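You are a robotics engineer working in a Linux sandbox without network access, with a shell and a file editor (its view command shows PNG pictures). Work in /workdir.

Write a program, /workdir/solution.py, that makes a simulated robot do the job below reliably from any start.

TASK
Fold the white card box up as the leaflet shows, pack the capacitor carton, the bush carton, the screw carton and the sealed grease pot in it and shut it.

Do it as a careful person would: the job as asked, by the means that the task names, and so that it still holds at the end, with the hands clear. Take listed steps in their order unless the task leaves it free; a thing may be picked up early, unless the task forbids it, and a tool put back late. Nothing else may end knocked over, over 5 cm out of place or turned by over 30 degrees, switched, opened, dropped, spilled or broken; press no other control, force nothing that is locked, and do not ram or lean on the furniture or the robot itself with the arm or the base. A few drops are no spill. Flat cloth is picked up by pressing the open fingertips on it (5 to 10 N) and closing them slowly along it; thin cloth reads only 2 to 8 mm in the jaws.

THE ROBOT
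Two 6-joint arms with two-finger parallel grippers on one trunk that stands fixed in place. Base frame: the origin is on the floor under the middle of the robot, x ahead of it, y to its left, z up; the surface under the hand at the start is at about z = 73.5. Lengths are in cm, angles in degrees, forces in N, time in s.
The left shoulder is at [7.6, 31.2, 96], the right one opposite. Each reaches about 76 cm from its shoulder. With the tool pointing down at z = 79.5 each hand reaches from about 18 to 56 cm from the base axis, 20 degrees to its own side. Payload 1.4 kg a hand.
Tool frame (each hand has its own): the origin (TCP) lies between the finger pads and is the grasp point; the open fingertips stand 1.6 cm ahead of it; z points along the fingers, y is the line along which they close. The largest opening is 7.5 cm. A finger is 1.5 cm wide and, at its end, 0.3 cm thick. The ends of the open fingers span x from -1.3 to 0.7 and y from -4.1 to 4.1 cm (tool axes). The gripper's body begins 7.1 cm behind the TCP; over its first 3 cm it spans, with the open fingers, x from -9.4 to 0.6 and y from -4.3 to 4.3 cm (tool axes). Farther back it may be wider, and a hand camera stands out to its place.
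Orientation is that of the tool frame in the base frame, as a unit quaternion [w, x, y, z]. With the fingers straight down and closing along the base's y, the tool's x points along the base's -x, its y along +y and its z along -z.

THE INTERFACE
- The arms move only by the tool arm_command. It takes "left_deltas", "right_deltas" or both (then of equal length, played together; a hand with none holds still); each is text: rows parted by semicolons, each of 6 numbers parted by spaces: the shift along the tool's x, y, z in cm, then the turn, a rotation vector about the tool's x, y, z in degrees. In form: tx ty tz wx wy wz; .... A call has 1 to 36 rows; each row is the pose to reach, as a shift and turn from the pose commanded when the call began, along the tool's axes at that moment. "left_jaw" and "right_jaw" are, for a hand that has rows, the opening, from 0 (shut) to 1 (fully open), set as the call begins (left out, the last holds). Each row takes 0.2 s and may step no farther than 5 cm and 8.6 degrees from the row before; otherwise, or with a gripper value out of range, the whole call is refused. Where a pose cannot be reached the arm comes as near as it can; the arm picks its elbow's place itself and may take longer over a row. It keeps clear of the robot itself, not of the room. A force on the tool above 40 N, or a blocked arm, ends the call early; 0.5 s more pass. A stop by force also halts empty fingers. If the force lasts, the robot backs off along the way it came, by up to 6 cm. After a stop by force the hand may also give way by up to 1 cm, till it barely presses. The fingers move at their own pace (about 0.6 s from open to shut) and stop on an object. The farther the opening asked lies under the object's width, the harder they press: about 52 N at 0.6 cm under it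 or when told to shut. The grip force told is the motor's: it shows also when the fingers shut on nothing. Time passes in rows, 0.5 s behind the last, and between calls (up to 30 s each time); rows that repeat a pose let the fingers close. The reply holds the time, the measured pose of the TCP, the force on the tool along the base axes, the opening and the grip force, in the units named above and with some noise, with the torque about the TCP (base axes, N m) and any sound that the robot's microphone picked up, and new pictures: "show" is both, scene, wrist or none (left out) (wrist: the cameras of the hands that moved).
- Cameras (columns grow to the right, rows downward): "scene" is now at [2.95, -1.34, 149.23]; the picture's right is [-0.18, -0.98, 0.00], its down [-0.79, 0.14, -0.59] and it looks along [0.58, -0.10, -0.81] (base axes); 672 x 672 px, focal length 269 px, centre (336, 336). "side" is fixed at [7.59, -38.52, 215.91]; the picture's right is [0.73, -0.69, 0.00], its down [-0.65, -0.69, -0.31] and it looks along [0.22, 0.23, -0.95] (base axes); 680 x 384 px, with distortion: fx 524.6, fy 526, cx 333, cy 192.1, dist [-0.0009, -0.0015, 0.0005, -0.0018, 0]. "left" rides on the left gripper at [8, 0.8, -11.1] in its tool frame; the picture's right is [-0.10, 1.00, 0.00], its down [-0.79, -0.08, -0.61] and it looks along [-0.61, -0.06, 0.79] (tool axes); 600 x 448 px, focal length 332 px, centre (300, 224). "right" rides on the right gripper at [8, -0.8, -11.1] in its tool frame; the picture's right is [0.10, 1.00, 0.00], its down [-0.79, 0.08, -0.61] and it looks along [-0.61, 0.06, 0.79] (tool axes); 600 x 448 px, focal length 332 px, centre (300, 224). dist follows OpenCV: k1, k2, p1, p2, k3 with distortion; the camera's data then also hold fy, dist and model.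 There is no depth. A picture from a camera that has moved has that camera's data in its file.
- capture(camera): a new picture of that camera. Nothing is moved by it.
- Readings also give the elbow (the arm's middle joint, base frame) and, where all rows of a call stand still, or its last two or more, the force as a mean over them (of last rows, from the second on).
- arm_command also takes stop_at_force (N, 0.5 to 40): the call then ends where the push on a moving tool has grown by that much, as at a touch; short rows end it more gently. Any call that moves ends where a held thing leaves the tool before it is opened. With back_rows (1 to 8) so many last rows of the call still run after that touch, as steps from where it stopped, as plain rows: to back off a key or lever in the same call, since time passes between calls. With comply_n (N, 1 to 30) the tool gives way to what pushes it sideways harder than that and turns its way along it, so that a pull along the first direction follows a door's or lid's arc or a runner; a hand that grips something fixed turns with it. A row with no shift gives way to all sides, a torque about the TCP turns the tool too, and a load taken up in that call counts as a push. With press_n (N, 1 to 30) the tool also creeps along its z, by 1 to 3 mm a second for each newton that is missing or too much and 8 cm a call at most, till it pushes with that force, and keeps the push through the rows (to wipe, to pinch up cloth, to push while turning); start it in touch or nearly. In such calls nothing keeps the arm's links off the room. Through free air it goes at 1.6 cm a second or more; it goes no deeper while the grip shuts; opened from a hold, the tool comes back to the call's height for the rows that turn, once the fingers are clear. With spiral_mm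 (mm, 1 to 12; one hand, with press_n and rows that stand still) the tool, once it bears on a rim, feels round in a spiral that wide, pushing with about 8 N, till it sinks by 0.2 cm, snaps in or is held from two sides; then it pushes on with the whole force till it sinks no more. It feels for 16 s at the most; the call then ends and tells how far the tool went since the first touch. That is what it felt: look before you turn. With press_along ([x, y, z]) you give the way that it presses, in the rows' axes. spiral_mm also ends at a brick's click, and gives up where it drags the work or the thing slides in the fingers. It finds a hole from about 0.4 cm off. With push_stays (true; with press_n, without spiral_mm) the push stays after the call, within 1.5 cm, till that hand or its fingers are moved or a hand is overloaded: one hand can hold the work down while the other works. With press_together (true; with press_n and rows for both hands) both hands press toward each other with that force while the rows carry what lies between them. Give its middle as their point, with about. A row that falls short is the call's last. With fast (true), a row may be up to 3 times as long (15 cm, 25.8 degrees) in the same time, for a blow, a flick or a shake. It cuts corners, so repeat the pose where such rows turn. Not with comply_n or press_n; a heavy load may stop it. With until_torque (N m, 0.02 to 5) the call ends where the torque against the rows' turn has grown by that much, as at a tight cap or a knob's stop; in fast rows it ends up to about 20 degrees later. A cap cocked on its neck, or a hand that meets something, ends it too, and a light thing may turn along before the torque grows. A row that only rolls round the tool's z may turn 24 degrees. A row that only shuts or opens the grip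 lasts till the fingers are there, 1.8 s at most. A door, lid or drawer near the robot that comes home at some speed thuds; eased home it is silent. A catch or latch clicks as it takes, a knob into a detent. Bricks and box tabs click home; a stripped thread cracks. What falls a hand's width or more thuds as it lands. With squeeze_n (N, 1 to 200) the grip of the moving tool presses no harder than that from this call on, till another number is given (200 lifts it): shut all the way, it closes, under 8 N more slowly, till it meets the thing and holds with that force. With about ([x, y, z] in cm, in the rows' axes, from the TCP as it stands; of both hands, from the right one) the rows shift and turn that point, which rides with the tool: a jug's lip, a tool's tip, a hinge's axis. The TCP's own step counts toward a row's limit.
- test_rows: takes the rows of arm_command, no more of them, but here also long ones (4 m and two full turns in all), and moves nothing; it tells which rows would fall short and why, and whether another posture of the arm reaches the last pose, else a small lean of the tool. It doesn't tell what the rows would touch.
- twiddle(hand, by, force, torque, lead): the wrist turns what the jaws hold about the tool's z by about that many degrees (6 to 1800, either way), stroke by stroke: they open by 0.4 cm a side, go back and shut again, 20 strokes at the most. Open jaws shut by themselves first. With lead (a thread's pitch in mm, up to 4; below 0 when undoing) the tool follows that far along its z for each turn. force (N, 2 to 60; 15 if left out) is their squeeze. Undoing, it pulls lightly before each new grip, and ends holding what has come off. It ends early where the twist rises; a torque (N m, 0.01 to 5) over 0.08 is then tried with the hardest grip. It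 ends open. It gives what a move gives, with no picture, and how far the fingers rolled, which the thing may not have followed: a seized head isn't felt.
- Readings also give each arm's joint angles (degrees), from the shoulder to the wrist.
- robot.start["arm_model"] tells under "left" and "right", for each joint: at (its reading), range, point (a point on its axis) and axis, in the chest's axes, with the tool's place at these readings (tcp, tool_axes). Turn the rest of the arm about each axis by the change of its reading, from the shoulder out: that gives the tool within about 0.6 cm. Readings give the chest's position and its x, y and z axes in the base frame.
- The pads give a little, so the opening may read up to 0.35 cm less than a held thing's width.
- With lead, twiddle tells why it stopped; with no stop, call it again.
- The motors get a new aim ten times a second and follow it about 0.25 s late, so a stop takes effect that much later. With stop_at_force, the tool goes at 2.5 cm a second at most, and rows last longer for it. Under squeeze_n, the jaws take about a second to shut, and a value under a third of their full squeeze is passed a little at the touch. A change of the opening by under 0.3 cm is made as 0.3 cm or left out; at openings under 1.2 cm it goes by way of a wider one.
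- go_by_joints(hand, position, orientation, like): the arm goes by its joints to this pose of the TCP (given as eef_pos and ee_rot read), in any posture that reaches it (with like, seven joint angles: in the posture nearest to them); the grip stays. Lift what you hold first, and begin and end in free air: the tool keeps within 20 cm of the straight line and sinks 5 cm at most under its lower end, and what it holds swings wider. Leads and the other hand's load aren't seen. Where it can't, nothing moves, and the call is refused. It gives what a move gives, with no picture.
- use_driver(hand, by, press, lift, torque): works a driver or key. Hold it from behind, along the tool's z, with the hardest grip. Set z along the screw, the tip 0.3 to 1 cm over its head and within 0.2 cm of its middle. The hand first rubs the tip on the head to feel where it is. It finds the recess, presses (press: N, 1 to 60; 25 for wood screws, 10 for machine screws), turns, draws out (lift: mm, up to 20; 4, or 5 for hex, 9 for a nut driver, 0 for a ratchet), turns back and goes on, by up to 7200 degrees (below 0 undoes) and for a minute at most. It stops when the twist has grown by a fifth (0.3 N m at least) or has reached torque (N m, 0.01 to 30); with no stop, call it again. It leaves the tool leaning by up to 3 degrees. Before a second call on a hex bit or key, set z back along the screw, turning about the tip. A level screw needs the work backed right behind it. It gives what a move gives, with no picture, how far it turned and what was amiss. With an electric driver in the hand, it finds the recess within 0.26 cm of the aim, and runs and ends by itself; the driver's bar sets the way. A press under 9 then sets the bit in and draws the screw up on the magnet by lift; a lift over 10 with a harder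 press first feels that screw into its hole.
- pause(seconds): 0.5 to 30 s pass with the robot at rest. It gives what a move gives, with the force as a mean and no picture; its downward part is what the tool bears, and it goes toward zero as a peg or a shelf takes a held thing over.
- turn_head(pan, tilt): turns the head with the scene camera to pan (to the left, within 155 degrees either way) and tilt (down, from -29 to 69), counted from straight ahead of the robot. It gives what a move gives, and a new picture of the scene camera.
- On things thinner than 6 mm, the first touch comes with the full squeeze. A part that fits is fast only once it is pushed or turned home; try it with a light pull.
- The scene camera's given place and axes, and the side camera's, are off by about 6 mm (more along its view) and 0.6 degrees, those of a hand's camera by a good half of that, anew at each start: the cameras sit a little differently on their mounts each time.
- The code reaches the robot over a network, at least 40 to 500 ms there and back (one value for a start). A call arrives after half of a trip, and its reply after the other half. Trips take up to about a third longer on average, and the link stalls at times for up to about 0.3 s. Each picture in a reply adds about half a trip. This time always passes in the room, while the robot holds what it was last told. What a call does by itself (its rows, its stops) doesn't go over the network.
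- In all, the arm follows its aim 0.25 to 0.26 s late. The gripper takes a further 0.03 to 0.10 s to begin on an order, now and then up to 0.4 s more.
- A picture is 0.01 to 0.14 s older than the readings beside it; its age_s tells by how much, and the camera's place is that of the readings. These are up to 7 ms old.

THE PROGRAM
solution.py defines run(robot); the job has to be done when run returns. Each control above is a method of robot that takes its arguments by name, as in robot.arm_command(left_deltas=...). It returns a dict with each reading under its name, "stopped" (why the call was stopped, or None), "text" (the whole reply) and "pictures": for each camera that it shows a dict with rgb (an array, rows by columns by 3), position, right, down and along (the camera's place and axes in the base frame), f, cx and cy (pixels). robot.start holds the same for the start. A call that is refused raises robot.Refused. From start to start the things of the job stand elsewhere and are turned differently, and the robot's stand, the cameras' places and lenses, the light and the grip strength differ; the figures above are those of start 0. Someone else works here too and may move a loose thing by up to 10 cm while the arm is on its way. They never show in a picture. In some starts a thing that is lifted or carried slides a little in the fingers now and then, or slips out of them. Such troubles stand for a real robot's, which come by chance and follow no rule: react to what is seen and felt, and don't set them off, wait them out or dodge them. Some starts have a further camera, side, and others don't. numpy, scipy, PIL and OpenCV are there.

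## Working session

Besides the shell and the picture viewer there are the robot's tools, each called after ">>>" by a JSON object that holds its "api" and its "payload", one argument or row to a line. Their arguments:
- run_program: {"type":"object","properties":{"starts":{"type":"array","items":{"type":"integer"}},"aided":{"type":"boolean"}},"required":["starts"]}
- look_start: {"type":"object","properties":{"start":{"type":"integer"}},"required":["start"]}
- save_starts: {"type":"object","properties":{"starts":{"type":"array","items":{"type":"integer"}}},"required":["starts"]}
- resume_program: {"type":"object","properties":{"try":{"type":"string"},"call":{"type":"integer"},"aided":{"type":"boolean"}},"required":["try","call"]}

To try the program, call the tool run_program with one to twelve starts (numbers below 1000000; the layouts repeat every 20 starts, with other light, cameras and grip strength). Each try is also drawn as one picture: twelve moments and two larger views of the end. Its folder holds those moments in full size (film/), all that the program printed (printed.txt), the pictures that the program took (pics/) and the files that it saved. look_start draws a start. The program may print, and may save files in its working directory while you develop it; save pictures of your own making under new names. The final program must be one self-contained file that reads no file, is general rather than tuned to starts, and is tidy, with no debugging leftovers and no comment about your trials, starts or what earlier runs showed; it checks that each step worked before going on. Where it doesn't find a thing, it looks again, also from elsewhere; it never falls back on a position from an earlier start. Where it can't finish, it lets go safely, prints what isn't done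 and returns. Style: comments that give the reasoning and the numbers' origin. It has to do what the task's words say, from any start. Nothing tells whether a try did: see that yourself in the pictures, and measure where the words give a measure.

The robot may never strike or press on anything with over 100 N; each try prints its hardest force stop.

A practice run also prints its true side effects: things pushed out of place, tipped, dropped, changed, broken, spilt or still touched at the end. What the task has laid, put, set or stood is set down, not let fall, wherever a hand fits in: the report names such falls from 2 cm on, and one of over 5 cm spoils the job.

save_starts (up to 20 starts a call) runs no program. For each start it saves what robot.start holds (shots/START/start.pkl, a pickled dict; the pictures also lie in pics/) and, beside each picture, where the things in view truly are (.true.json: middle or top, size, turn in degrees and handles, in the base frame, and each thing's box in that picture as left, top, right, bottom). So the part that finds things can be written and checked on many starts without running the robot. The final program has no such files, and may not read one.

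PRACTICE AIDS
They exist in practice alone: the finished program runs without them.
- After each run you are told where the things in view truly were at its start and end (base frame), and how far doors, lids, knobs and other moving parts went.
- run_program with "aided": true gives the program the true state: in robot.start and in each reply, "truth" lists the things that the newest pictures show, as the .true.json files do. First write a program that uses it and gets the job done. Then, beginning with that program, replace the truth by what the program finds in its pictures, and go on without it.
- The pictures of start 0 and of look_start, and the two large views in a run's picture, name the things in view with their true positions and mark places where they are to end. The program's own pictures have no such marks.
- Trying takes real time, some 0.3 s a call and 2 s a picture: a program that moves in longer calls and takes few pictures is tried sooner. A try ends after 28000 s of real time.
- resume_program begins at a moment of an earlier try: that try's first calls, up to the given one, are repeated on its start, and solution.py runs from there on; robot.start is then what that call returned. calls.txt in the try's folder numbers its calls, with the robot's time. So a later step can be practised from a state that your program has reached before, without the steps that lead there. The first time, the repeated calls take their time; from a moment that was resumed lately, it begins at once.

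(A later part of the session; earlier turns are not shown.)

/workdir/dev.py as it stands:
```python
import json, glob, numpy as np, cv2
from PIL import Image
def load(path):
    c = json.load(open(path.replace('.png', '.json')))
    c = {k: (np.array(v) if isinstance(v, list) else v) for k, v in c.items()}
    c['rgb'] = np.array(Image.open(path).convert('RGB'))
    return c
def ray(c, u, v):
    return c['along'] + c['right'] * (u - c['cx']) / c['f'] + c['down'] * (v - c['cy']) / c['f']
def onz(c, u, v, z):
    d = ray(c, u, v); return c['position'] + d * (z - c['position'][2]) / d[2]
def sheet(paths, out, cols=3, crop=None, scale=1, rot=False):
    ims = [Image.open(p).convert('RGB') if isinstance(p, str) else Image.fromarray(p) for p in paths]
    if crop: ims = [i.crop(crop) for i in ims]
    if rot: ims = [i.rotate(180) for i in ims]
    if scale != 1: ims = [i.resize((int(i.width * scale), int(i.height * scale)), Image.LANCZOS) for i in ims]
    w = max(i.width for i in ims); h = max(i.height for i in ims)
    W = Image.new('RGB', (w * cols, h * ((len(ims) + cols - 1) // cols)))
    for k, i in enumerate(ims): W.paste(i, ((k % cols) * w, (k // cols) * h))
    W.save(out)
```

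View /workdir/tmp/a.png

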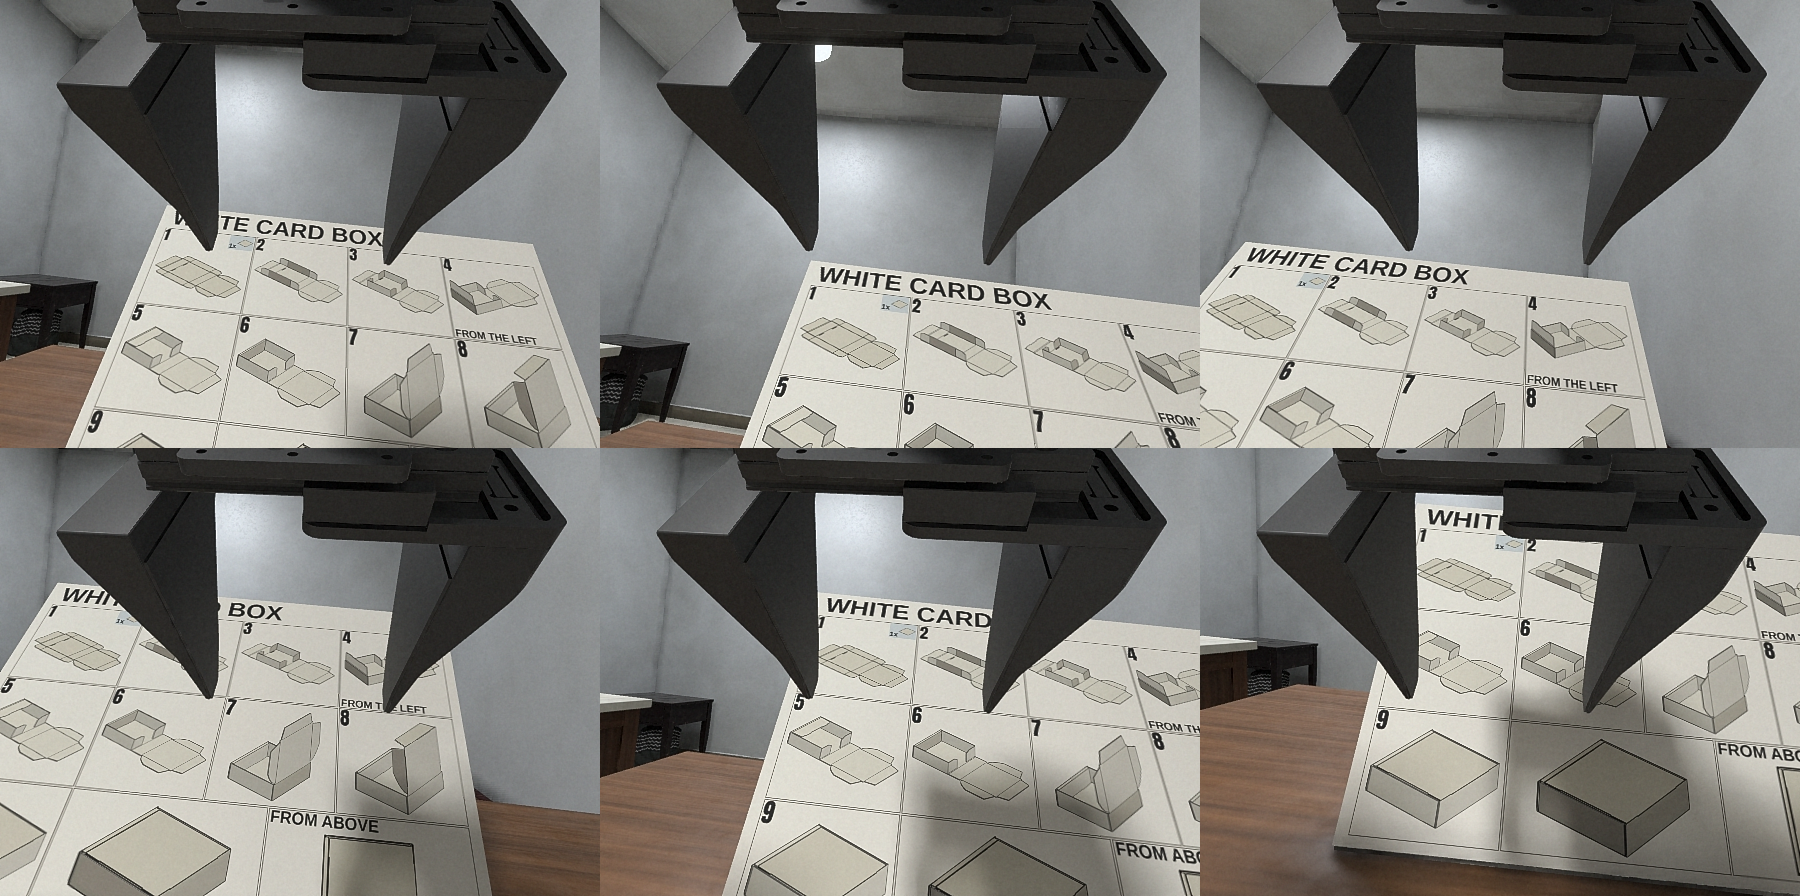

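```bash
cd /workdir; python3 -c "
from dev import *
def cr(n,box,s):
    i=Image.open(f'runs/003_start7/pics/{n}_right.png').rotate(180).crop(box); return np.array(i.resize((int(i.width*s),int(i.height*s)),Image.LANCZOS).convert('RGB'))
a=cr('003',(180,280,600,410),3.6); b=cr('002',(110,310,590,448),3.15); c=cr('005',(200,290,440,390),4)
d=cr('006',(210,180,460,375),3)
W=np.zeros((1480,1720,3),np.uint8)
W[:a.shape[0],:a.shape[1]]=a; W[470:470+b.shape[0],:b.shape[1]]=b; W[900:900+c.shape[0],:c.shape[1]]=c; W[895:895+d.shape[0],965:965+d.shape[1]]=d
Image.fromarray(W).save('tmp/a.png')
"
```

```text
(no output)
```

View /workdir/tmp/a.png

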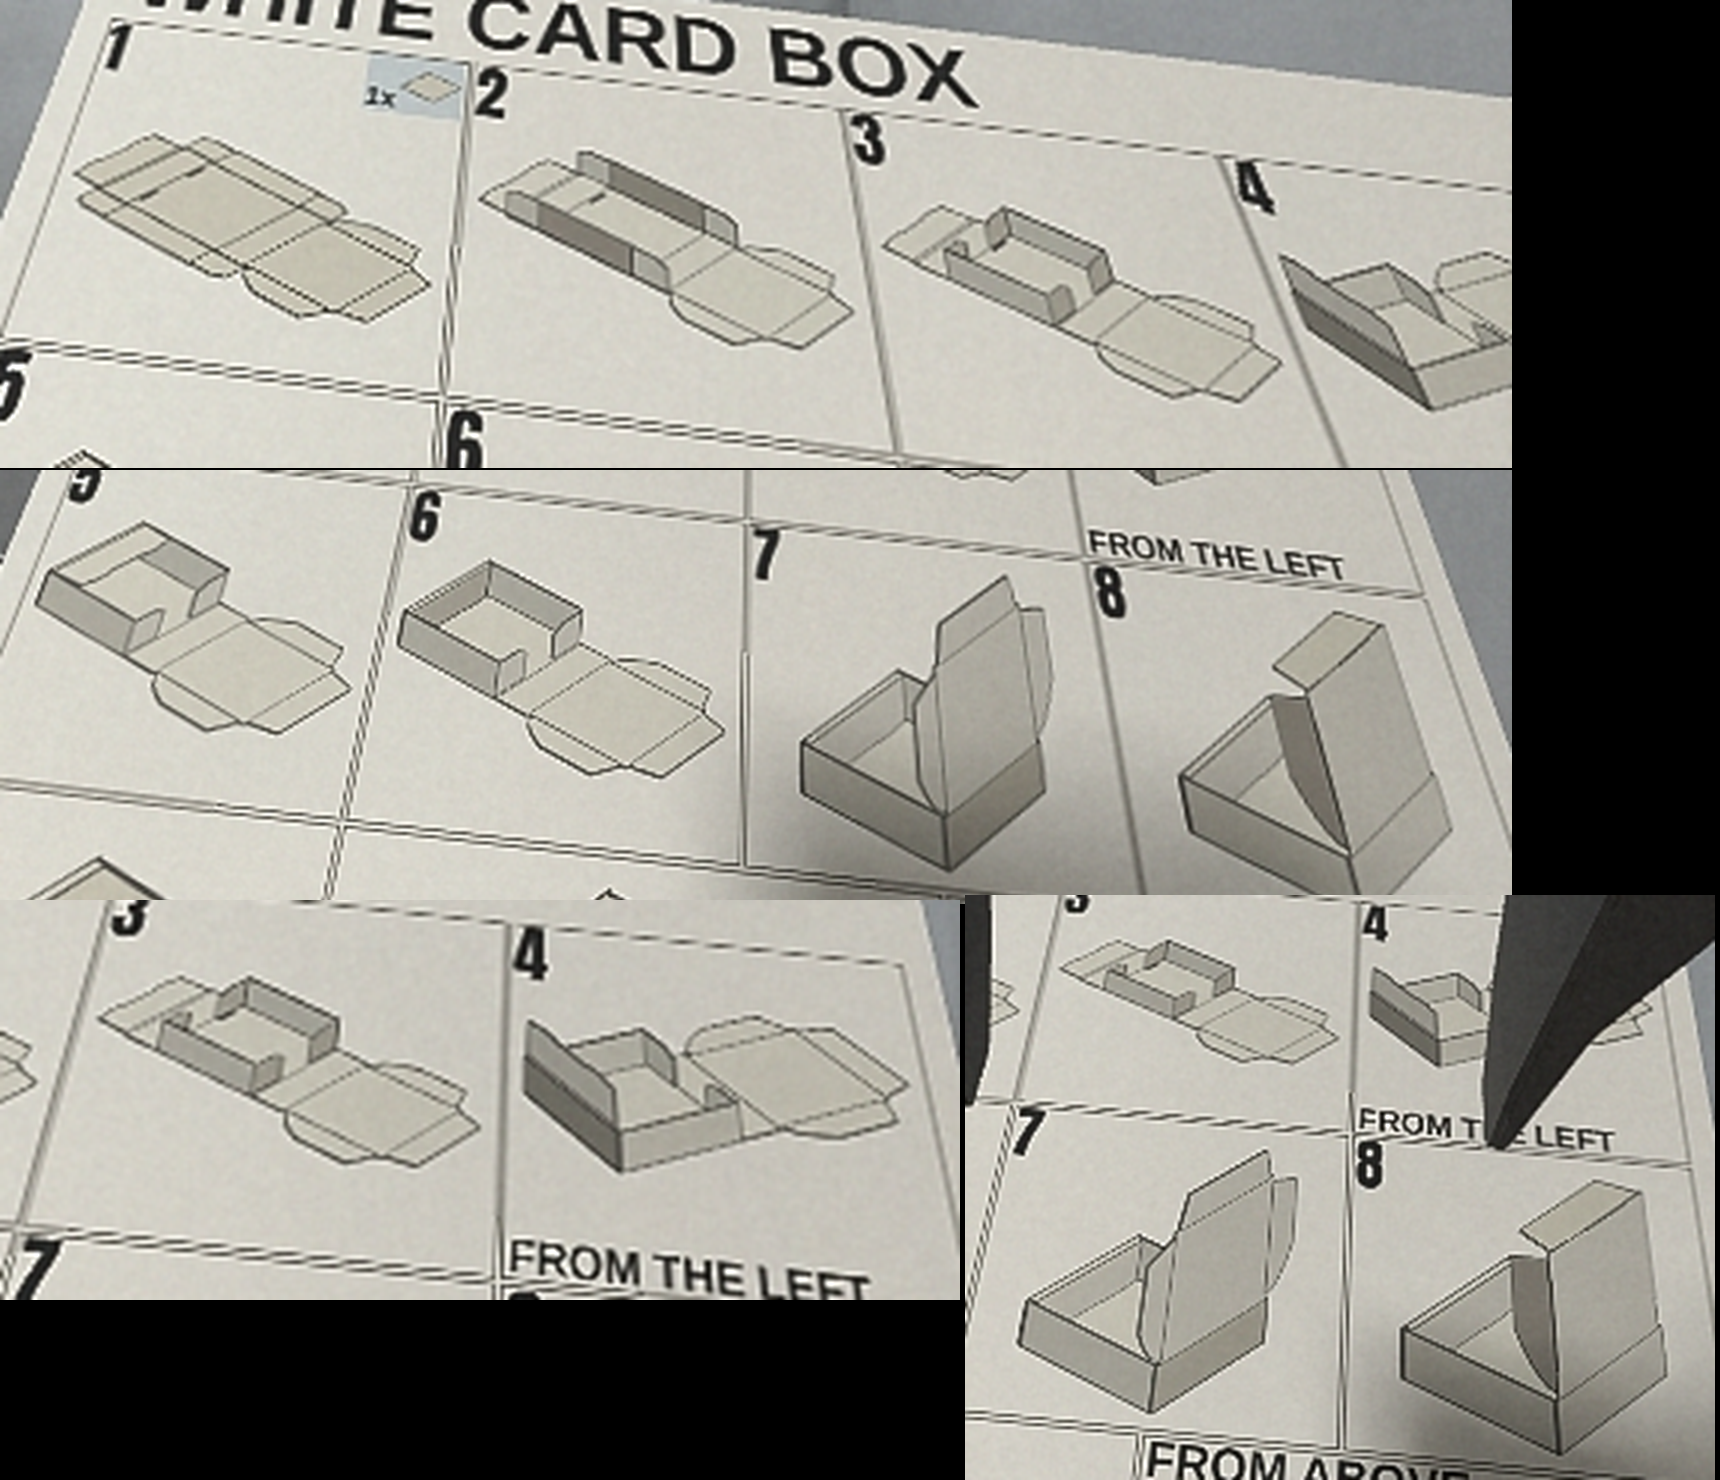

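```bash
cd /workdir; cat > tmp/geo.py <<'E'
import json,glob,pickle
import numpy as np
from collections import defaultdict
A=defaultdict(lambda: defaultdict(list))
for i in range(20):
    T={}
    for f in glob.glob(f'shots/{i}/pics/*.true.json'):
        for t in json.load(open(f))['things']: T[t['name']]=t
    b=T['white card box']
    # refine yaw by pivots
    if 'white card box lid' in T and 'white card box inner wall' in T:
        d=np.array(T['white card box lid']['pivot'])-T['white card box inner wall']['pivot']
        yaw=np.arctan2(d[1],d[0])-np.pi/2
    else: yaw=np.radians(b['yaw'])
    R=np.array([[np.cos(yaw),-np.sin(yaw),0],[np.sin(yaw),np.cos(yaw),0],[0,0,1]])
    o=np.array(b['centre']); o[2]=73.5
    for n,t in T.items():
        if not n.startswith('white'): 
            A[n]['size'].append(t['size']); continue
        for k in ('centre','pivot','top'):
            if k in t: A[n][k].append(R.T@(np.array(t[k])-o))
        if 'handles' in t: A[n]['h'].append(R.T@(np.array(t['handles'][0])-o))
        if 'axis' in t: A[n]['axis'].append(R.T@np.array(t['axis']))
        if 'shut_open' in t: A[n]['so'].append(t['shut_open'])
for n in A:
    print(n, {k:(np.round(np.mean(v,0),2).tolist(), round(float(np.std(v,0).max()),2)) for k,v in A[n].items()}, len(list(A[n].values())[0]))
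E
python3 tmp/geo.py
python3 -c "
from dev import *
def rect(c,o,yaw,z=73.8,s=30,X=(-17,17),Y=(-23,38)):
    ys,xs=np.meshgrid(np.arange(Y[0],Y[1],1/s),np.arange(X[0],X[1],1/s))
    a=np.radians(yaw); P=np.stack([o[0]+xs*np.cos(a)-ys*np.sin(a),o[1]+xs*np.sin(a)+ys*np.cos(a),xs*0+z],-1)-c['position']
    d=P@c['along']; u=P@c['right']/d*c['f']+c['cx']; v=P@c['down']/d*c['f']+c['cy']
    return cv2.remap(c['rgb'],u.astype('f'),v.astype('f'),cv2.INTER_CUBIC)
c=load('runs/002_start7/pics/001_scene.png')
Image.fromarray(rect(c,(45.7,-11.3),-168,s=24)).save('tmp/a.png')
"
```

```text
white card box {'centre': ([0.0, 0.0, 0.1], 0.0)} 20
capacitor carton {'size': ([5.6, 4.0, 2.2], 0.0)} 20
white card box inside {'top': ([-0.0, 0.16, 0.3], 0.05)} 20
bush carton {'size': ([4.8, 3.4, 2.0], 0.0)} 20
screw carton {'size': ([4.4, 3.0, 1.8], 0.0)} 20
sealed grease pot {'size': ([4.0, 4.0, 2.1], 0.0)} 20
white card box right side {'centre': ([11.82, -0.01, 0.1], 0.07), 'pivot': ([9.15, -0.02, 0.1], 0.07), 'axis': ([-0.0, -1.0, 0.0], 0.01), 'so': ([90.0, 0.0], 0.0)} 20
white card box right front ear {'centre': ([11.81, -11.27, 0.1], 0.06), 'pivot': ([11.87, -8.33, 0.1], 0.07), 'h': ([11.36, -13.54, 0.1], 0.07), 'axis': ([-1.0, 0.0, 0.0], 0.01), 'so': ([90.0, 0.0], 0.0)} 20
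white card box right back ear {'centre': ([11.79, 11.25, 0.1], 0.08), 'pivot': ([11.89, 8.32, 0.1], 0.08), 'h': ([11.38, 13.51, 0.1], 0.08), 'axis': ([1.0, -0.0, 0.0], 0.01), 'so': ([90.0, 0.0], 0.0)} 18
white card box front wall {'centre': ([0.0, -11.33, 0.1], 0.06), 'pivot': ([-0.0, -8.66, 0.1], 0.04), 'axis': ([-1.0, 0.0, 0.0], 0.01), 'so': ([90.0, 0.0], 0.0)} 20
white card box back wall {'centre': ([0.01, 11.33, 0.1], 0.09), 'pivot': ([0.01, 8.66, 0.1], 0.06), 'axis': ([1.0, -0.0, 0.0], 0.01), 'so': ([90.0, 0.0], 0.0)} 19
white card box wall top {'centre': ([0.0, -14.32, 0.1], 0.07), 'pivot': ([-0.01, -13.96, 0.1], 0.06), 'axis': ([-1.0, 0.0, 0.0], 0.01), 'so': ([90.0, 0.0], 0.0)} 20
white card box right lid wing {'centre': ([10.8, 22.47, 0.1], 0.06), 'pivot': ([8.74, 22.13, 0.1], 0.07), 'h': ([12.45, 23.71, 0.1], 0.07), 'axis': ([-0.0, -1.0, 0.0], 0.0), 'so': ([90.0, 0.0], 0.0)} 5
white card box inner wall {'centre': ([-0.01, -17.25, 0.1], 0.08), 'pivot': ([-0.01, -14.64, 0.1], 0.08), 'h': ([-0.01, -19.07, 0.1], 0.09), 'axis': ([-1.0, 0.0, 0.0], 0.01), 'so': ([90.0, 0.0], 0.0)} 20
white card box lid {'centre': ([-0.04, 22.12, 0.1], 0.0), 'pivot': ([-0.0, 13.88, 0.1], 0.0), 'axis': ([1.0, -0.0, 0.0], 0.0), 'so': ([90.0, 0.0], 0.0)} 1
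white card box left side {'centre': ([-11.8, -0.0, 0.1], 0.07), 'pivot': ([-9.14, -0.0, 0.1], 0.04), 'axis': ([0.0, 1.0, 0.0], 0.01), 'so': ([90.0, 0.0], 0.0)} 18
spares board {'size': ([15.0, 26.0, 1.2], 0.0)} 12
white card box left front ear {'centre': ([-11.81, -11.23, 0.1], 0.07), 'pivot': ([-11.89, -8.31, 0.1], 0.06), 'h': ([-10.77, -13.51, 0.1], 0.06), 'axis': ([-1.0, 0.0, 0.0], 0.01), 'so': ([90.0, 0.0], 0.0)} 19
white card box left back ear {'centre': ([-11.83, 11.28, 0.1], 0.09), 'pivot': ([-11.87, 8.33, 0.1], 0.08), 'h': ([-10.75, 13.54, 0.1], 0.1), 'axis': ([1.0, 0.0, 0.0], 0.01), 'so': ([90.0, 0.0], 0.0)} 6
```

View /workdir/tmp/a.png

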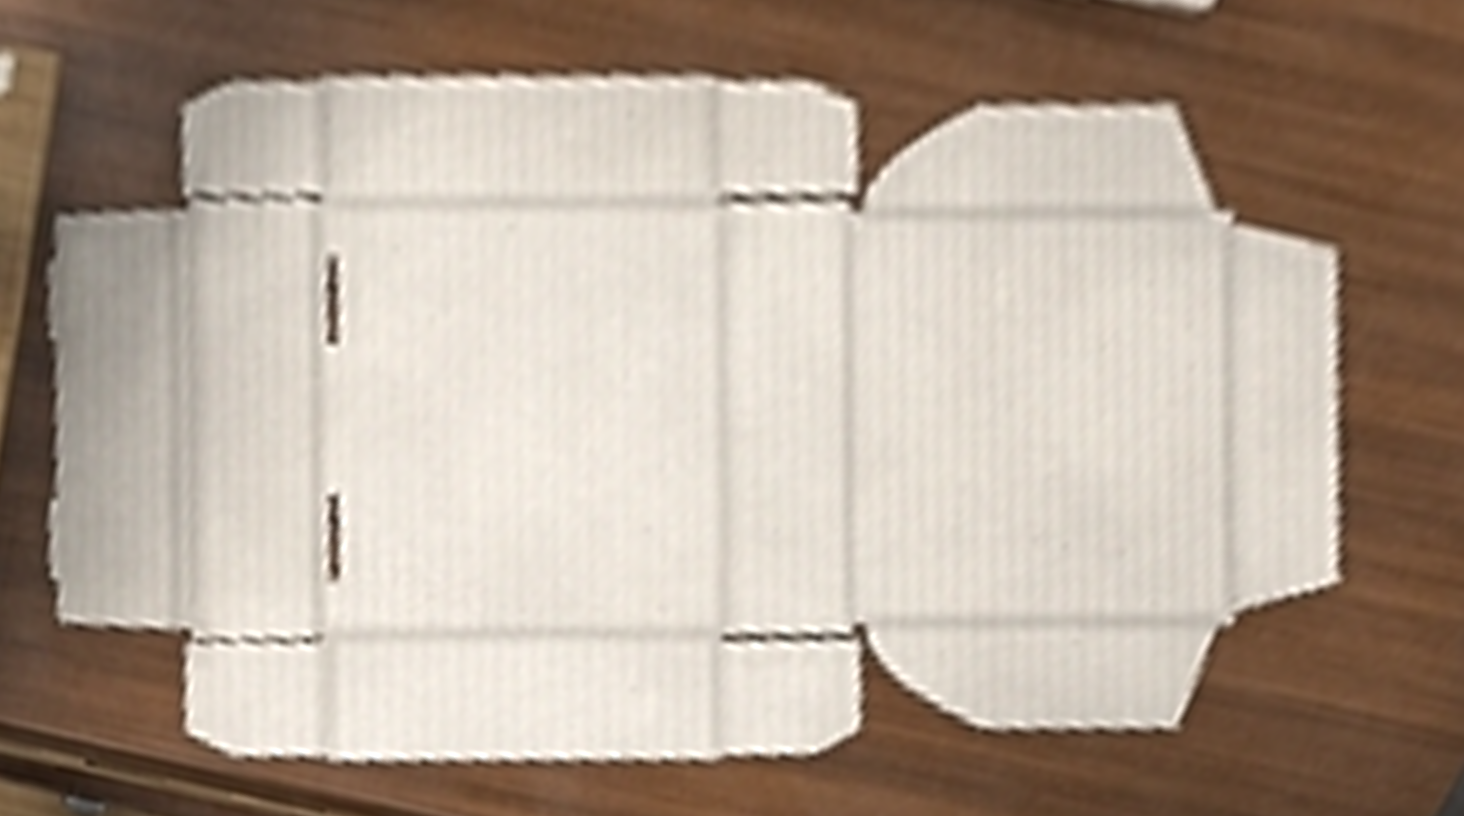

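```bash
cd /workdir
cat > base.py <<'E'
import numpy as np, cv2, time
from scipy.spatial.transform import Rotation as Rot
np.set_printoptions(precision=2, suppress=True, linewidth=200)
def quat_mat(q):
    return Rot.from_quat([q[1], q[2], q[3], q[0]]).as_matrix()
def mat_quat(R):
    x, y, z, w = Rot.from_matrix(R).as_quat(); return [w, x, y, z]
def unit(v):
    v = np.asarray(v, float); return v / np.linalg.norm(v)
def frame(z, x):
    z = unit(z); x = np.asarray(x, float); x = unit(x - z * (x @ z))
    return np.column_stack([x, np.cross(z, x), z])
def rot(axis, deg):
    return Rot.from_rotvec(unit(axis) * np.radians(deg)).as_matrix()
def V(*a): return np.array(a, float)
def angle(A, B): return np.degrees(Rot.from_matrix(A.T @ B).magnitude())
TIP = V(-0.3, 0, 1.6)
class Rig:
    def __init__(s, robot):
        s.robot = robot; s.last = robot.start; s.truth = {}
        s.cmd = {h: s.read(h) for h in ('left', 'right')}
        s.note(robot.start); s.n = 0
    def note(s, o):
        if 'left_eef_pos' in o: s.last = o
        t = o.get('truth')
        if t:
            if isinstance(t, dict): t = t.get('things', t)
            s.fresh = {x['name'].replace('white card box', '').strip() or 'box': x for x in t}
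            s.truth.update(s.fresh)
        return o
    def box(s):
        b = s.truth['box']; o = V(*b['centre']); o[2] = 73.5
        return o, rot([0, 0, 1], b['yaw'])
    def angles(s):
        b = s.truth['box']
        return ' '.join('%s=%.0f' % (''.join(w[0] for w in k.split()) if ' ' in k else k, v['now']) for k, v in sorted(s.fresh.items()) if 'now' in v) + ' box %s %s %s' % (b['centre'], b['yaw'], b['tilt'])
    def read(s, h):
        return np.array(s.last[h + '_eef_pos'], float), quat_mat(s.last[h + '_ee_rot'])
    def tip(s, h):
        p, R = s.read(h); return p + R @ TIP
    def look(s, cam='scene'):
        s.n += 1
        return s.note(s.robot.capture(camera=cam))
    def path(s, h, way, step, turn):
        p0, R0 = s.cmd[h]; out = []
        for p, R in way:
            n = max(1, int(np.ceil(np.linalg.norm(p - p0) / step)), int(np.ceil(angle(R0, R) / turn)))
            w = Rot.from_matrix(R0.T @ R).as_rotvec()
            out += [(p0 + (p - p0) * (i + 1) / n, R0 @ Rot.from_rotvec(w * (i + 1) / n).as_matrix()) for i in range(n)]
            p0, R0 = p, R
        return out
    def move(s, step=3.0, turn=7.0, **kw):
        """left= / right= : (tip, R) or list of them"""
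        P = {}
        for h in ('left', 'right'):
            if h in kw:
                w = kw.pop(h); w = w if isinstance(w, list) else [w]
                P[h] = s.path(h, [(p - R @ TIP, R) for p, R in w], step, turn)
        n = max(len(v) for v in P.values())
        for h in P: P[h] += [P[h][-1]] * (n - len(P[h]))
        for a in range(0, n, 36):
            args = dict(kw)
            if a + 36 < n: args.pop('show', None)
            for h in P:
                p0, R0 = s.cmd[h]; rows = P[h][a:a + 36]
                args[h + '_deltas'] = '; '.join(' '.join('%.3f' % v for v in np.r_[R0.T @ (p - p0), np.degrees(Rot.from_matrix(R0.T @ R).as_rotvec())]) for p, R in rows)
                s.cmd[h] = rows[-1]
            o = s.note(s.robot.arm_command(**args)); s.n += 1
            extra = [l for l in o['text'].split('\n') if not any(l.startswith(k) for k in ('clock', 'left_', 'right_', 'chest', 'head', 'left joints', 'right joints'))]
            if extra or o['stopped']: print('   !', s.n, o['stopped'], extra)
            if o['stopped'] or 'press_n' in kw or any('reach' in l for l in extra):
                for h in P: s.cmd[h] = s.read(h)
                if o['stopped']: break
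        return o
    def say(s, h, tag=''):
        o, B = s.box(); p, R = s.cmd[h]
        print(s.n, tag, h[0], 'tip', B.T @ (s.tip(h) - o), 'cmd', B.T @ (p + R @ TIP - o), 'F', B.T @ V(*s.last[h + '_ft_force']), 'dR %.1f' % angle(R, s.read(h)[1]), 'open', s.last[h + '_opening'])
E
cat > mk.sh <<'E'
#!/bin/bash
cd /workdir; cat base.py "$1" > solution.py; python3 -m py_compile solution.py
E
chmod +x mk.sh; mkdir -p exp; cat > exp/e1.py <<'E'
def run(robot):
    r = Rig(robot); o, B = r.box(); X, Y, Z = B.T
    print(robot.start['truth'][:2])
    W = lambda *a: o + B @ V(*a)
    RL = frame(-Z + 0.7 * Y, -Y)   # left: leaning back to its own side
    RR = frame(-Z - 0.3 * Y, Y)
    r.move(left=(W(0, -15, 15), RL), right=(W(-16, 3, 15), RR), left_jaw=0, right_jaw=0)
    r.move(left=(W(0, -4, 3), RL), right=(W(-16, 3, 3), RR), show='both'); r.say('left'); r.say('right')
    for z in (1.5, 1, 0.5, 0, -0.5, -1, -1.5):
        r.move(left=(W(0, -4, z), RL), right=(W(-16, 3, z), RR), step=.3); r.say('left'); r.say('right')
    r.move(right=(W(-16, 3, -0.5), RR), show='both'); r.say('right')
    for x in (-15, -14.5, -14, -13.5):
        r.move(right=(W(x, 3, -0.5), RR), step=.3); r.say('right')
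    r.look('right'); print(r.angles())
    for x, z in ((-13.5, 0.5), (-13.5, 1.5), (-13, 2.5), (-12, 3.5), (-10, 4), (-8, 4), (-6, 3)):
        r.move(right=(W(x, 3, z), RR), step=.3, show='wrist'); r.say('right'); print(r.angles())
    r.move(right=(W(-6, 3, 12), RR), show='both'); print(r.angles())
    robot.pause(seconds=10); r.look(); print(r.angles())
E
./mk.sh exp/e1.py
```

```text
(no output)
```

>>> {"api": "run_program", "payload": {
  "starts": [17],
  "aided": true
}}

```text
start 17: the program ran to its end; ended at 50 s after 25 calls; force stops 0; side effects: kitbox is still touched; picture: runs/004_start17/film.png
truly, at the start (base frame, cm): white card box middle [33.2, -7.6, 73.6], turned 175.0 degrees; capacitor carton middle [36.4, 35.3, 75.8], turned 11.0 degrees; white card box inside top [33.2, -7.7, 73.8], turned 175.0 degrees; bush carton middle [44.5, 30.8, 75.7], turned 11.0 degrees; screw carton middle [38.6, 24.5, 75.6], turned 11.0 degrees; sealed grease pot middle [46.4, 21.0, 75.7], turned 11.0 degrees; white card box right front ear middle [22.5, 4.7, 73.6], turned to -0.0 degrees (shut 90.0, open 0.0); white card box front wall middle [34.3, 3.7, 73.6], turned to -0.0 degrees (shut 90.0, open 0.0); white card box right side middle [21.5, -6.5, 73.6], turned to 0.0 degrees (shut 90.0, open 0.0); white card box wall top middle [34.6, 6.7, 73.6], turned to -0.0 degrees (shut 90.0, open 0.0); white card box inner wall middle [34.8, 9.6, 73.6], turned to -0.0 degrees (shut 90.0, open 0.0); white card box left front ear middle [46.0, 2.5, 73.6], turned to -0.0 degrees (shut 90.0, open 0.0); white card box right back ear middle [20.4, -17.7, 73.6], turned to 0.0 degrees (shut 90.0, open 0.0); white card box back wall middle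 [32.2, -18.8, 73.6], turned to -0.0 degrees (shut 90.0, open 0.0); white card box left side middle [45.0, -8.7, 73.6], turned to 0.0 degrees (shut 90.0, open 0.0); spares board middle [41.3, 28.6, 74.1], turned 11.0 degrees
truly, at the end (base frame, cm): white card box middle [33.6, -8.4, 73.6], turned 175.0 degrees; capacitor carton middle [36.4, 35.3, 75.8], turned 11.0 degrees; white card box inside top [33.6, -8.6, 73.8], turned 175.0 degrees; bush carton middle [44.5, 30.8, 75.7], turned 11.0 degrees; screw carton middle [38.6, 24.5, 75.6], turned 11.0 degrees; sealed grease pot middle [46.4, 21.0, 75.7], turned 11.0 degrees; white card box front wall middle [34.7, 2.8, 73.7], turned to 0.0 degrees (shut 90.0, open 0.0); white card box wall top middle [35.0, 5.8, 73.7], turned to -0.0 degrees (shut 90.0, open 0.0); white card box left side middle [45.3, -9.6, 73.7], turned to 0.6 degrees (shut 90.0, open 0.0); white card box inner wall middle [35.2, 8.7, 73.7], turned to -0.0 degrees (shut 90.0, open 0.0); white card box back wall middle [32.5, -19.7, 73.6], turned to 0.0 degrees (shut 90.0, open 0.0); white card box right side middle [21.8, -7.3, 73.7], turned to 0.0 degrees (shut 90.0, open 0.0); white card box left back ear middle [44.3, -20.8, 73.7], turned to 0.0 degrees (shut 90.0, open 0.0); white card box right front ear middle [22.9, 3.9, 73.7], turned to 0.0 degrees (shut 90.0, open 0.0); white card box left front ear middle [46.4, 1.6, 73.7], turned to 0.0 degrees (shut 90.0, open 0.0); white card box right back ear middle [20.8, -18.5, 73.7], turned to 0.0 degrees (shut 90.0, open 0.0)
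truly, parts that move: white card box right front ear turns from 90 (shut) to 0 (open) degrees: -0 at the start, -0 to -0 on the way, 0 at the end; white card box front wall turns from 90 (shut) to 0 (open) degrees: -0 at the start, -0 to -0 on the way, 0 at the end; white card box right side turns from 90 (shut) to 0 (open) degrees: 0 at the start, 0 to 0 on the way, 0 at the end; white card box wall top turns from 90 (shut) to 0 (open) degrees: -0 at the start, -0 to -0 on the way, -0 at the end; white card box inner wall turns from 90 (shut) to 0 (open) degrees: -0 at the start, -0 to -0 on the way, -0 at the end; white card box left front ear turns from 90 (shut) to 0 (open) degrees: -0 at the start, -0 to -0 on the way, 0 at the end; white card box right back ear turns from 90 (shut) to 0 (open) degrees: 0 at the start, 0 to 0 on the way, 0 at the end; white card box back wall turns from 90 (shut) to 0 (open) degrees: -0 at the start, -0 to -0 on the way, 0 at the end
d [ 0.23 -4.28 -1.  ] F [  8.19 -12.13  29.9 ] dR 2.1 open 0.0
8  r tip [-15.62   2.81  -0.01] cmd [-15.77   2.72  -1.  ] F [ 5.31  2.37 18.1 ] dR 0.7 open 0.0
9  l tip [ 0.33 -4.01 -0.07] cmd [ 0.35 -4.57 -1.5 ] F [  4.75 -10.73  30.1 ] dR 2.3 open 0.0
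9  r tip [-15.46   2.51  -0.13] cmd [-15.65   2.43  -1.5 ] F [ 2.64  1.94 24.4 ] dR 0.8 open 0.0
10  r tip [-15.55   2.55   0.1 ] cmd [-15.65   2.43  -0.5 ] F [-3.56 -1.82 11.5 ] dR 0.6 open 0.0
11  r tip [-15.4    2.28   0.13] cmd [-14.64   2.33  -0.5 ] F [-4.15  0.44  8.8 ] dR 1.5 open 0.0
12  r tip [-15.36   2.26   0.12] cmd [-14.14   2.33  -0.5 ] F [-6.25  0.36  9.1 ] dR 2.5 open 0.0
13  r tip [-15.29   2.25   0.15] cmd [-13.64   2.33  -0.5 ] F [-5.57  0.52  7.8 ] dR 3.5 open 0.0
14  r tip [-15.2    2.26   0.16] cmd [-13.14   2.33  -0.5 ] F [-6.5   0.84  6.2 ] dR 4.5 open 0.0
bw=0 fw=0 iw=-0 lbe=0 lfe=0 ls=0 rfe=0 rs=0 wt=-0 box [33.5, -8.3, 73.6] 175.0 0
16  r tip [-14.44   2.24   0.53] cmd [-13.14   2.33   0.5 ] F [-6.05 -2.03 -1.7 ] dR 3.1 open 0.0
bw=0 fw=0 iw=-0 lbe=0 lfe=0 ls=3 rfe=0 rs=0 wt=-0 box [33.5, -8.3, 73.6] 175.0 0
17  r tip [-13.25   2.34   1.34] cmd [-13.18   2.1    1.5 ] F [-2.3  -0.14 -1.3 ] dR 0.8 open 0.0
bw=0 fw=0 iw=-0 lbe=0 lfe=0 ls=1 rfe=0 rs=0 wt=-0 box [33.5, -8.3, 73.6] 174.0 0
18  r tip [-12.78   2.29   2.46] cmd [-12.68   2.11   2.5 ] F [-4.05 -1.63 -1.5 ] dR 0.7 open 0.0
bw=0 fw=0 iw=-0 lbe=0 lfe=0 ls=1 rfe=0 rs=0 wt=-0 box [33.5, -8.3, 73.6] 174.0 0
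19  r tip [-11.74   2.23   3.45] cmd [-11.68   2.13   3.5 ] F [-3.9  -2.12 -0.9 ] dR 0.6 open 0.0
bw=0 fw=0 iw=-0 lbe=0 lfe=0 ls=1 rfe=0 rs=0 wt=-0 box [33.5, -8.3, 73.6] 174.0 0
20  r tip [-9.61  2.23  3.9 ] cmd [-9.58  2.17  4.  ] F [-3.41 -1.06 -0.4 ] dR 0.4 open 0.0
bw=0 fw=0 iw=-0 lbe=0 lfe=0 ls=1 rfe=0 rs=0 wt=-0 box [33.6, -8.3, 73.6] 174.0 0
21  r tip [-7.45  2.3   3.96] cmd [-7.53  2.24  4.  ] F [-2.87 -1.66 -1.1 ] dR 0.4 open 0.0
bw=0 fw=0 iw=-0 lbe=0 lfe=0 ls=1 rbe=0 rfe=0 rs=0 wt=-0 box [33.6, -8.4, 73.6] 175.0 0
22  r tip [-6.73  2.02  3.53] cmd [-5.53  2.24  3.  ] F [-8.03  8.03 11.6 ] dR 2.6 open 0.0
bw=0 fw=0 iw=-0 lbe=0 lfe=0 ls=1 rbe=0 rfe=0 rs=0 wt=-0 box [33.6, -8.4, 73.6] 175.0 0
   ! 23 None ['right hand out of reach, approached as far as the arm can: row 2 (row 2: the arm would meet the other arm; short by 2.1 cm and 0.0 degrees)']
bw=0 fw=0 iw=-0 lbe=0 lfe=0 ls=1 rbe=0 rfe=0 rs=0 wt=-0 box [33.6, -8.4, 73.6] 175.0 0
bw=0 fw=0 iw=-0 lbe=0 lfe=0 ls=1 rbe=0 rfe=0 rs=0 wt=-0 box [33.6, -8.4, 73.6] 175.0 0
```

```bash
cd /workdir; tail -n +2 runs/004_start17/printed.txt | head -16; python3 -c "
from dev import *
P=sorted(glob.glob('runs/004_start17/pics/*.png'))[4:]
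print([p[-13:] for p in P])
sheet([P[i] for i in (0,2,5,6,7,8)],'tmp/a.png',3,crop=(0,0,600,448))
"
```

```text
2  l tip [ 0.05 -3.99  3.09] cmd [ 0. -4.  3.] F [ 5.32 -2.25  1.6 ] dR 0.2 open 0.0
2  r tip [-16.06   3.1    3.06] cmd [-16.   3.   3.] F [0.78 0.27 2.1 ] dR 0.5 open 0.0
3  l tip [ 0.06 -3.96  1.62] cmd [ 0.  -4.   1.5] F [ 1.46 -1.78  1.5 ] dR 0.3 open 0.0
3  r tip [-15.97   3.04   1.54] cmd [-16.    3.    1.5] F [4.97 2.84 1.7 ] dR 0.4 open 0.0
4  l tip [ 0.03 -3.97  1.08] cmd [ 0. -4.  1.] F [ 1.91 -1.14  2.1 ] dR 0.2 open 0.0
4  r tip [-16.01   3.02   1.11] cmd [-16.   3.   1.] F [0.88 1.38 1.1 ] dR 0.4 open 0.0
5  l tip [ 0.02 -3.93  0.68] cmd [ 0.  -4.   0.5] F [0.8  0.07 1.3 ] dR 0.2 open 0.0
5  r tip [-15.89   3.07   0.57] cmd [-16.    3.    0.5] F [2.81 1.15 1.4 ] dR 0.5 open 0.0
6  l tip [ 0.12 -3.89  0.52] cmd [ 0. -4.  0.] F [ 4.44 -4.83 11.8 ] dR 0.6 open 0.0
6  r tip [-15.9    3.06   0.24] cmd [-16.   3.   0.] F [-3.01 -1.17  3.4 ] dR 0.5 open 0.0
7  l tip [ 0.2  -3.82  0.41] cmd [ 0.1  -3.99 -0.5 ] F [ 6.19 -8.79 22.1 ] dR 1.3 open 0.0
7  r tip [-15.75   3.07   0.12] cmd [-15.9    3.01  -0.5 ] F [-2.43 -0.92 10.9 ] dR 0.4 open 0.0
8  l tip [ 0.25 -3.92  0.26] cmd [ 0.23 -4.28 -1.  ] F [  8.19 -12.13  29.9 ] dR 2.1 open 0.0
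8  r tip [-15.62   2.81  -0.01] cmd [-15.77   2.72  -1.  ] F [ 5.31  2.37 18.1 ] dR 0.7 open 0.0
9  l tip [ 0.33 -4.01 -0.07] cmd [ 0.35 -4.57 -1.5 ] F [  4.75 -10.73  30.1 ] dR 2.3 open 0.0
9  r tip [-15.46   2.51  -0.13] cmd [-15.65   2.43  -1.5 ] F [ 2.64  1.94 24.4 ] dR 0.8 open 0.0
['/002_left.png', '002_right.png', '002_scene.png', '011_right.png', '011_scene.png', '017_right.png', '018_right.png', '019_right.png', '020_right.png', '022_right.png', '023_right.png', '024_right.png', '026_right.png', '027_right.png', '027_scene.png', '030_scene.png']
```

View /workdir/tmp/a.png

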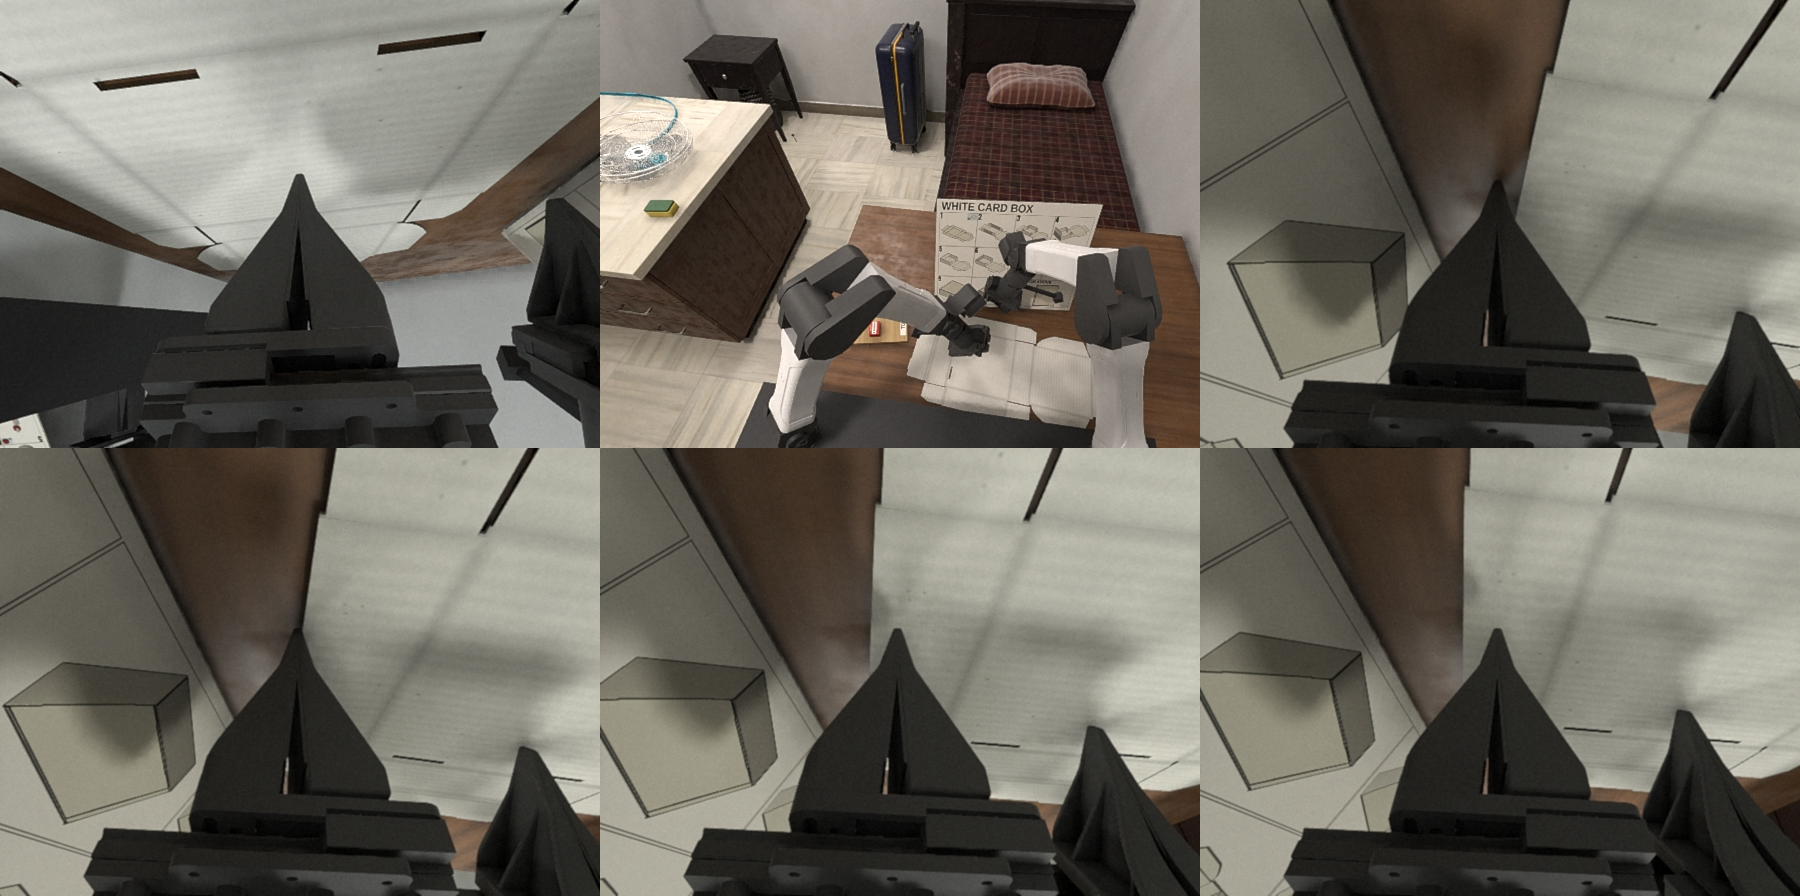

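```bash
cd /workdir; cat > kin.py <<'E'
LIM = np.array([[-148, 173], [-88, 118], [2, 175], [-88, 88], [2, 178], [-118, 118]], float)
def ik(h, p, R):
    """joint angles (no dummy) and chain points; None if out of reach"""
    sg = 1 if h == 'right' else -1
    base = V(6, -30 * sg, 96)
    Wp = p - R @ V(4.4, 0, 16.65)
    d = Wp - base; az = np.arctan2(d[1], d[0])
    e = V(np.cos(az), np.sin(az), 0); n = V(-e[1], e[0], 0); up = V(0, 0, 1)
    z = R[:, 2]; d4 = unit(z - n * (z @ n))
    J4 = Wp - 7.4 * d4; S = base + 2 * e
    a, b = (J4 - S) @ e, (J4 - S)[2]; D = np.hypot(a, b)
    c = (D * D - 26.4 ** 2 - 25.23 ** 2) / (2 * 26.4 * 25.23)
    if abs(c) > 1: return None
    bend = np.arccos(c)
    q2 = np.arctan2(a, b) - np.arctan2(25.23 * np.sin(bend), 26.4 + 25.23 * np.cos(bend))
    q3 = np.degrees(bend) + 13.77
    t4 = np.degrees(np.arctan2(d4 @ e, d4[2]))
    q4 = (t4 - np.degrees(q2) - q3 + 180) % 360 - 180
    q5 = 90 - sg * np.degrees(np.arcsin(np.clip(z @ n, -1, 1)))
    x0 = np.cross(n, d4)
    q6 = sg * np.degrees(np.arctan2(np.cross(x0, R[:, 0]) @ z, x0 @ R[:, 0]))
    E = S + 26.4 * (e * np.sin(q2) + up * np.cos(q2))
    return V(sg * np.degrees(az), np.degrees(q2), q3, q4, q5, q6), (S, E, J4, Wp)
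def margin(h, p, R):
    s = ik(h, p, R)
    if s is None: return -99
    q = s[0]; lim = LIM.copy(); lim[2, 0] = 20
    return float(np.min(np.minimum(q - lim[:, 0], lim[:, 1] - q)))
E
cat base.py kin.py > lib.py; python3 - <<'E'
from lib import *
import pickle
for i in (0,1,4):
    s=pickle.load(open(f'shots/{i}/start.pkl','rb'))
    for h in ('left','right'):
        print(ik(h,V(*s[h+'_eef_pos']),quat_mat(s[h+'_ee_rot']))[0], s[h+'_joint angles'])
print(ik('right',V(47.77,-8.33,90.19),quat_mat([0.192, 0.001, 0.981, 0.001]))[0],[28.6, 36.1, 0.0, 74.7, 49.4, 100.2, 26.9])
E
```

```text
[-37.57  24.97  81.03  73.56  90.38 -37.46] [-37.6, 25.1, 0.0, 81.0, 73.6, 90.4, -37.5]
[34.2  21.48 86.17 72.16 89.72 34.08] [34.2, 21.6, 0.0, 86.1, 72.2, 89.8, 34.1]
[25.24  6.29 88.77 84.95 89.74 25.01] [25.2, 6.3, 0.0, 88.7, 85.0, 89.8, 25.0]
[42.09 12.84 90.35 76.57 90.07 41.98] [42.1, 12.9, 0.0, 90.3, 76.6, 90.1, 42.0]
[ 11.93   7.99 103.4   68.57  89.78  11.81] [11.9, 8.0, 0.0, 103.4, 68.5, 89.8, 11.8]
[44.79 18.52 90.24 71.   90.08 44.67] [44.7, 18.6, 0.0, 90.2, 71.0, 90.1, 44.6]
[ 28.67  36.12  74.68  49.5  100.34  26.98] [28.6, 36.1, 0.0, 74.7, 49.4, 100.2, 26.9]
```

```bash
cd /workdir; python3 - <<'E'
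s=open('base.py').read()
s=s.replace("TIP = V(-0.3, 0, 1.6)","""TIP = V(-0.3, 0, 1.6)
import pickle, builtins
_log = open('log.txt', 'w')
def print(*a): builtins.print(*a, file=_log, flush=True)
DATA = []""")
s=s.replace("            extra = [","""            DATA.append((s.n, dict(s.cmd), {k: v for k, v in o.items() if k not in ('pictures', 'arm_model')})); pickle.dump(DATA, open('data.pkl', 'wb'))
            extra = [""")
s=s.replace("'left joints', 'right joints'))]","'left joints', 'right joints'))]\n            if 'stop_at_force' not in kw and not o['stopped']: extra = [l for l in extra if 'mean' not in l]")
open('base.py','w').write(s)
E
cat > mk.sh <<'E'
#!/bin/bash
cd /workdir; cat base.py kin.py "$@" > solution.py; python3 -m py_compile solution.py
E
cat > exp/e2.py <<'E'
def run(robot):
    r = Rig(robot); o, B = r.box(); X, Y, Z = B.T
    W = lambda *a: o + B @ V(*a)
    RL = frame(-Z + 0.5 * Y - 0.3 * X, -Y + X)
    l = np.radians(35)
    RR = frame(-Z * np.cos(l) - X * np.sin(l), Y)
    off = RR[:, 1] * 3.9; off = off if off[2] > 0 else -off
    f = lambda *a: (W(*a) + off, RR)
    print(ik('left', W(-2, -7, 0) - RL @ TIP, RL)[0], ik('right', f(16, 4, 0)[0] - RR @ TIP, RR)[0])
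    r.move(left=(W(-2, -15, 15), RL), right=f(16, 4, 15), left_jaw=0, right_jaw=1)
    r.move(left=(W(-2, -7, 3), RL), right=f(16, 4, 3), show='both'); r.say('left'); r.say('right')
    for z in (1, 0.5, 0, -0.3):
        r.move(left=(W(-2, -7, z), RL), right=f(16, 4, z), step=.3); r.say('left'); r.say('right')
    r.look('right')
    for x in (15, 14, 13, 12, 11):
        r.move(right=f(x, 4, -0.3), step=.3); r.say('right'); print(r.angles())
    r.look('right')
    for x, z in ((11, 0.2), (11, .7), (11, 1.2), (10.5, 2), (10, 3), (9, 4), (7, 4.5), (6, 4)):
        r.move(right=f(x, 4, z), step=.3); r.say('right'); print(r.angles())
        if z in (.7, 2, 4): r.look('right')
    r.move(right=f(8, 4, 12), show='both'); print(r.angles())
    r.note(robot.pause(seconds=10)); print(r.angles())
E
./mk.sh exp/e2.py
```

```text
(no output)
```

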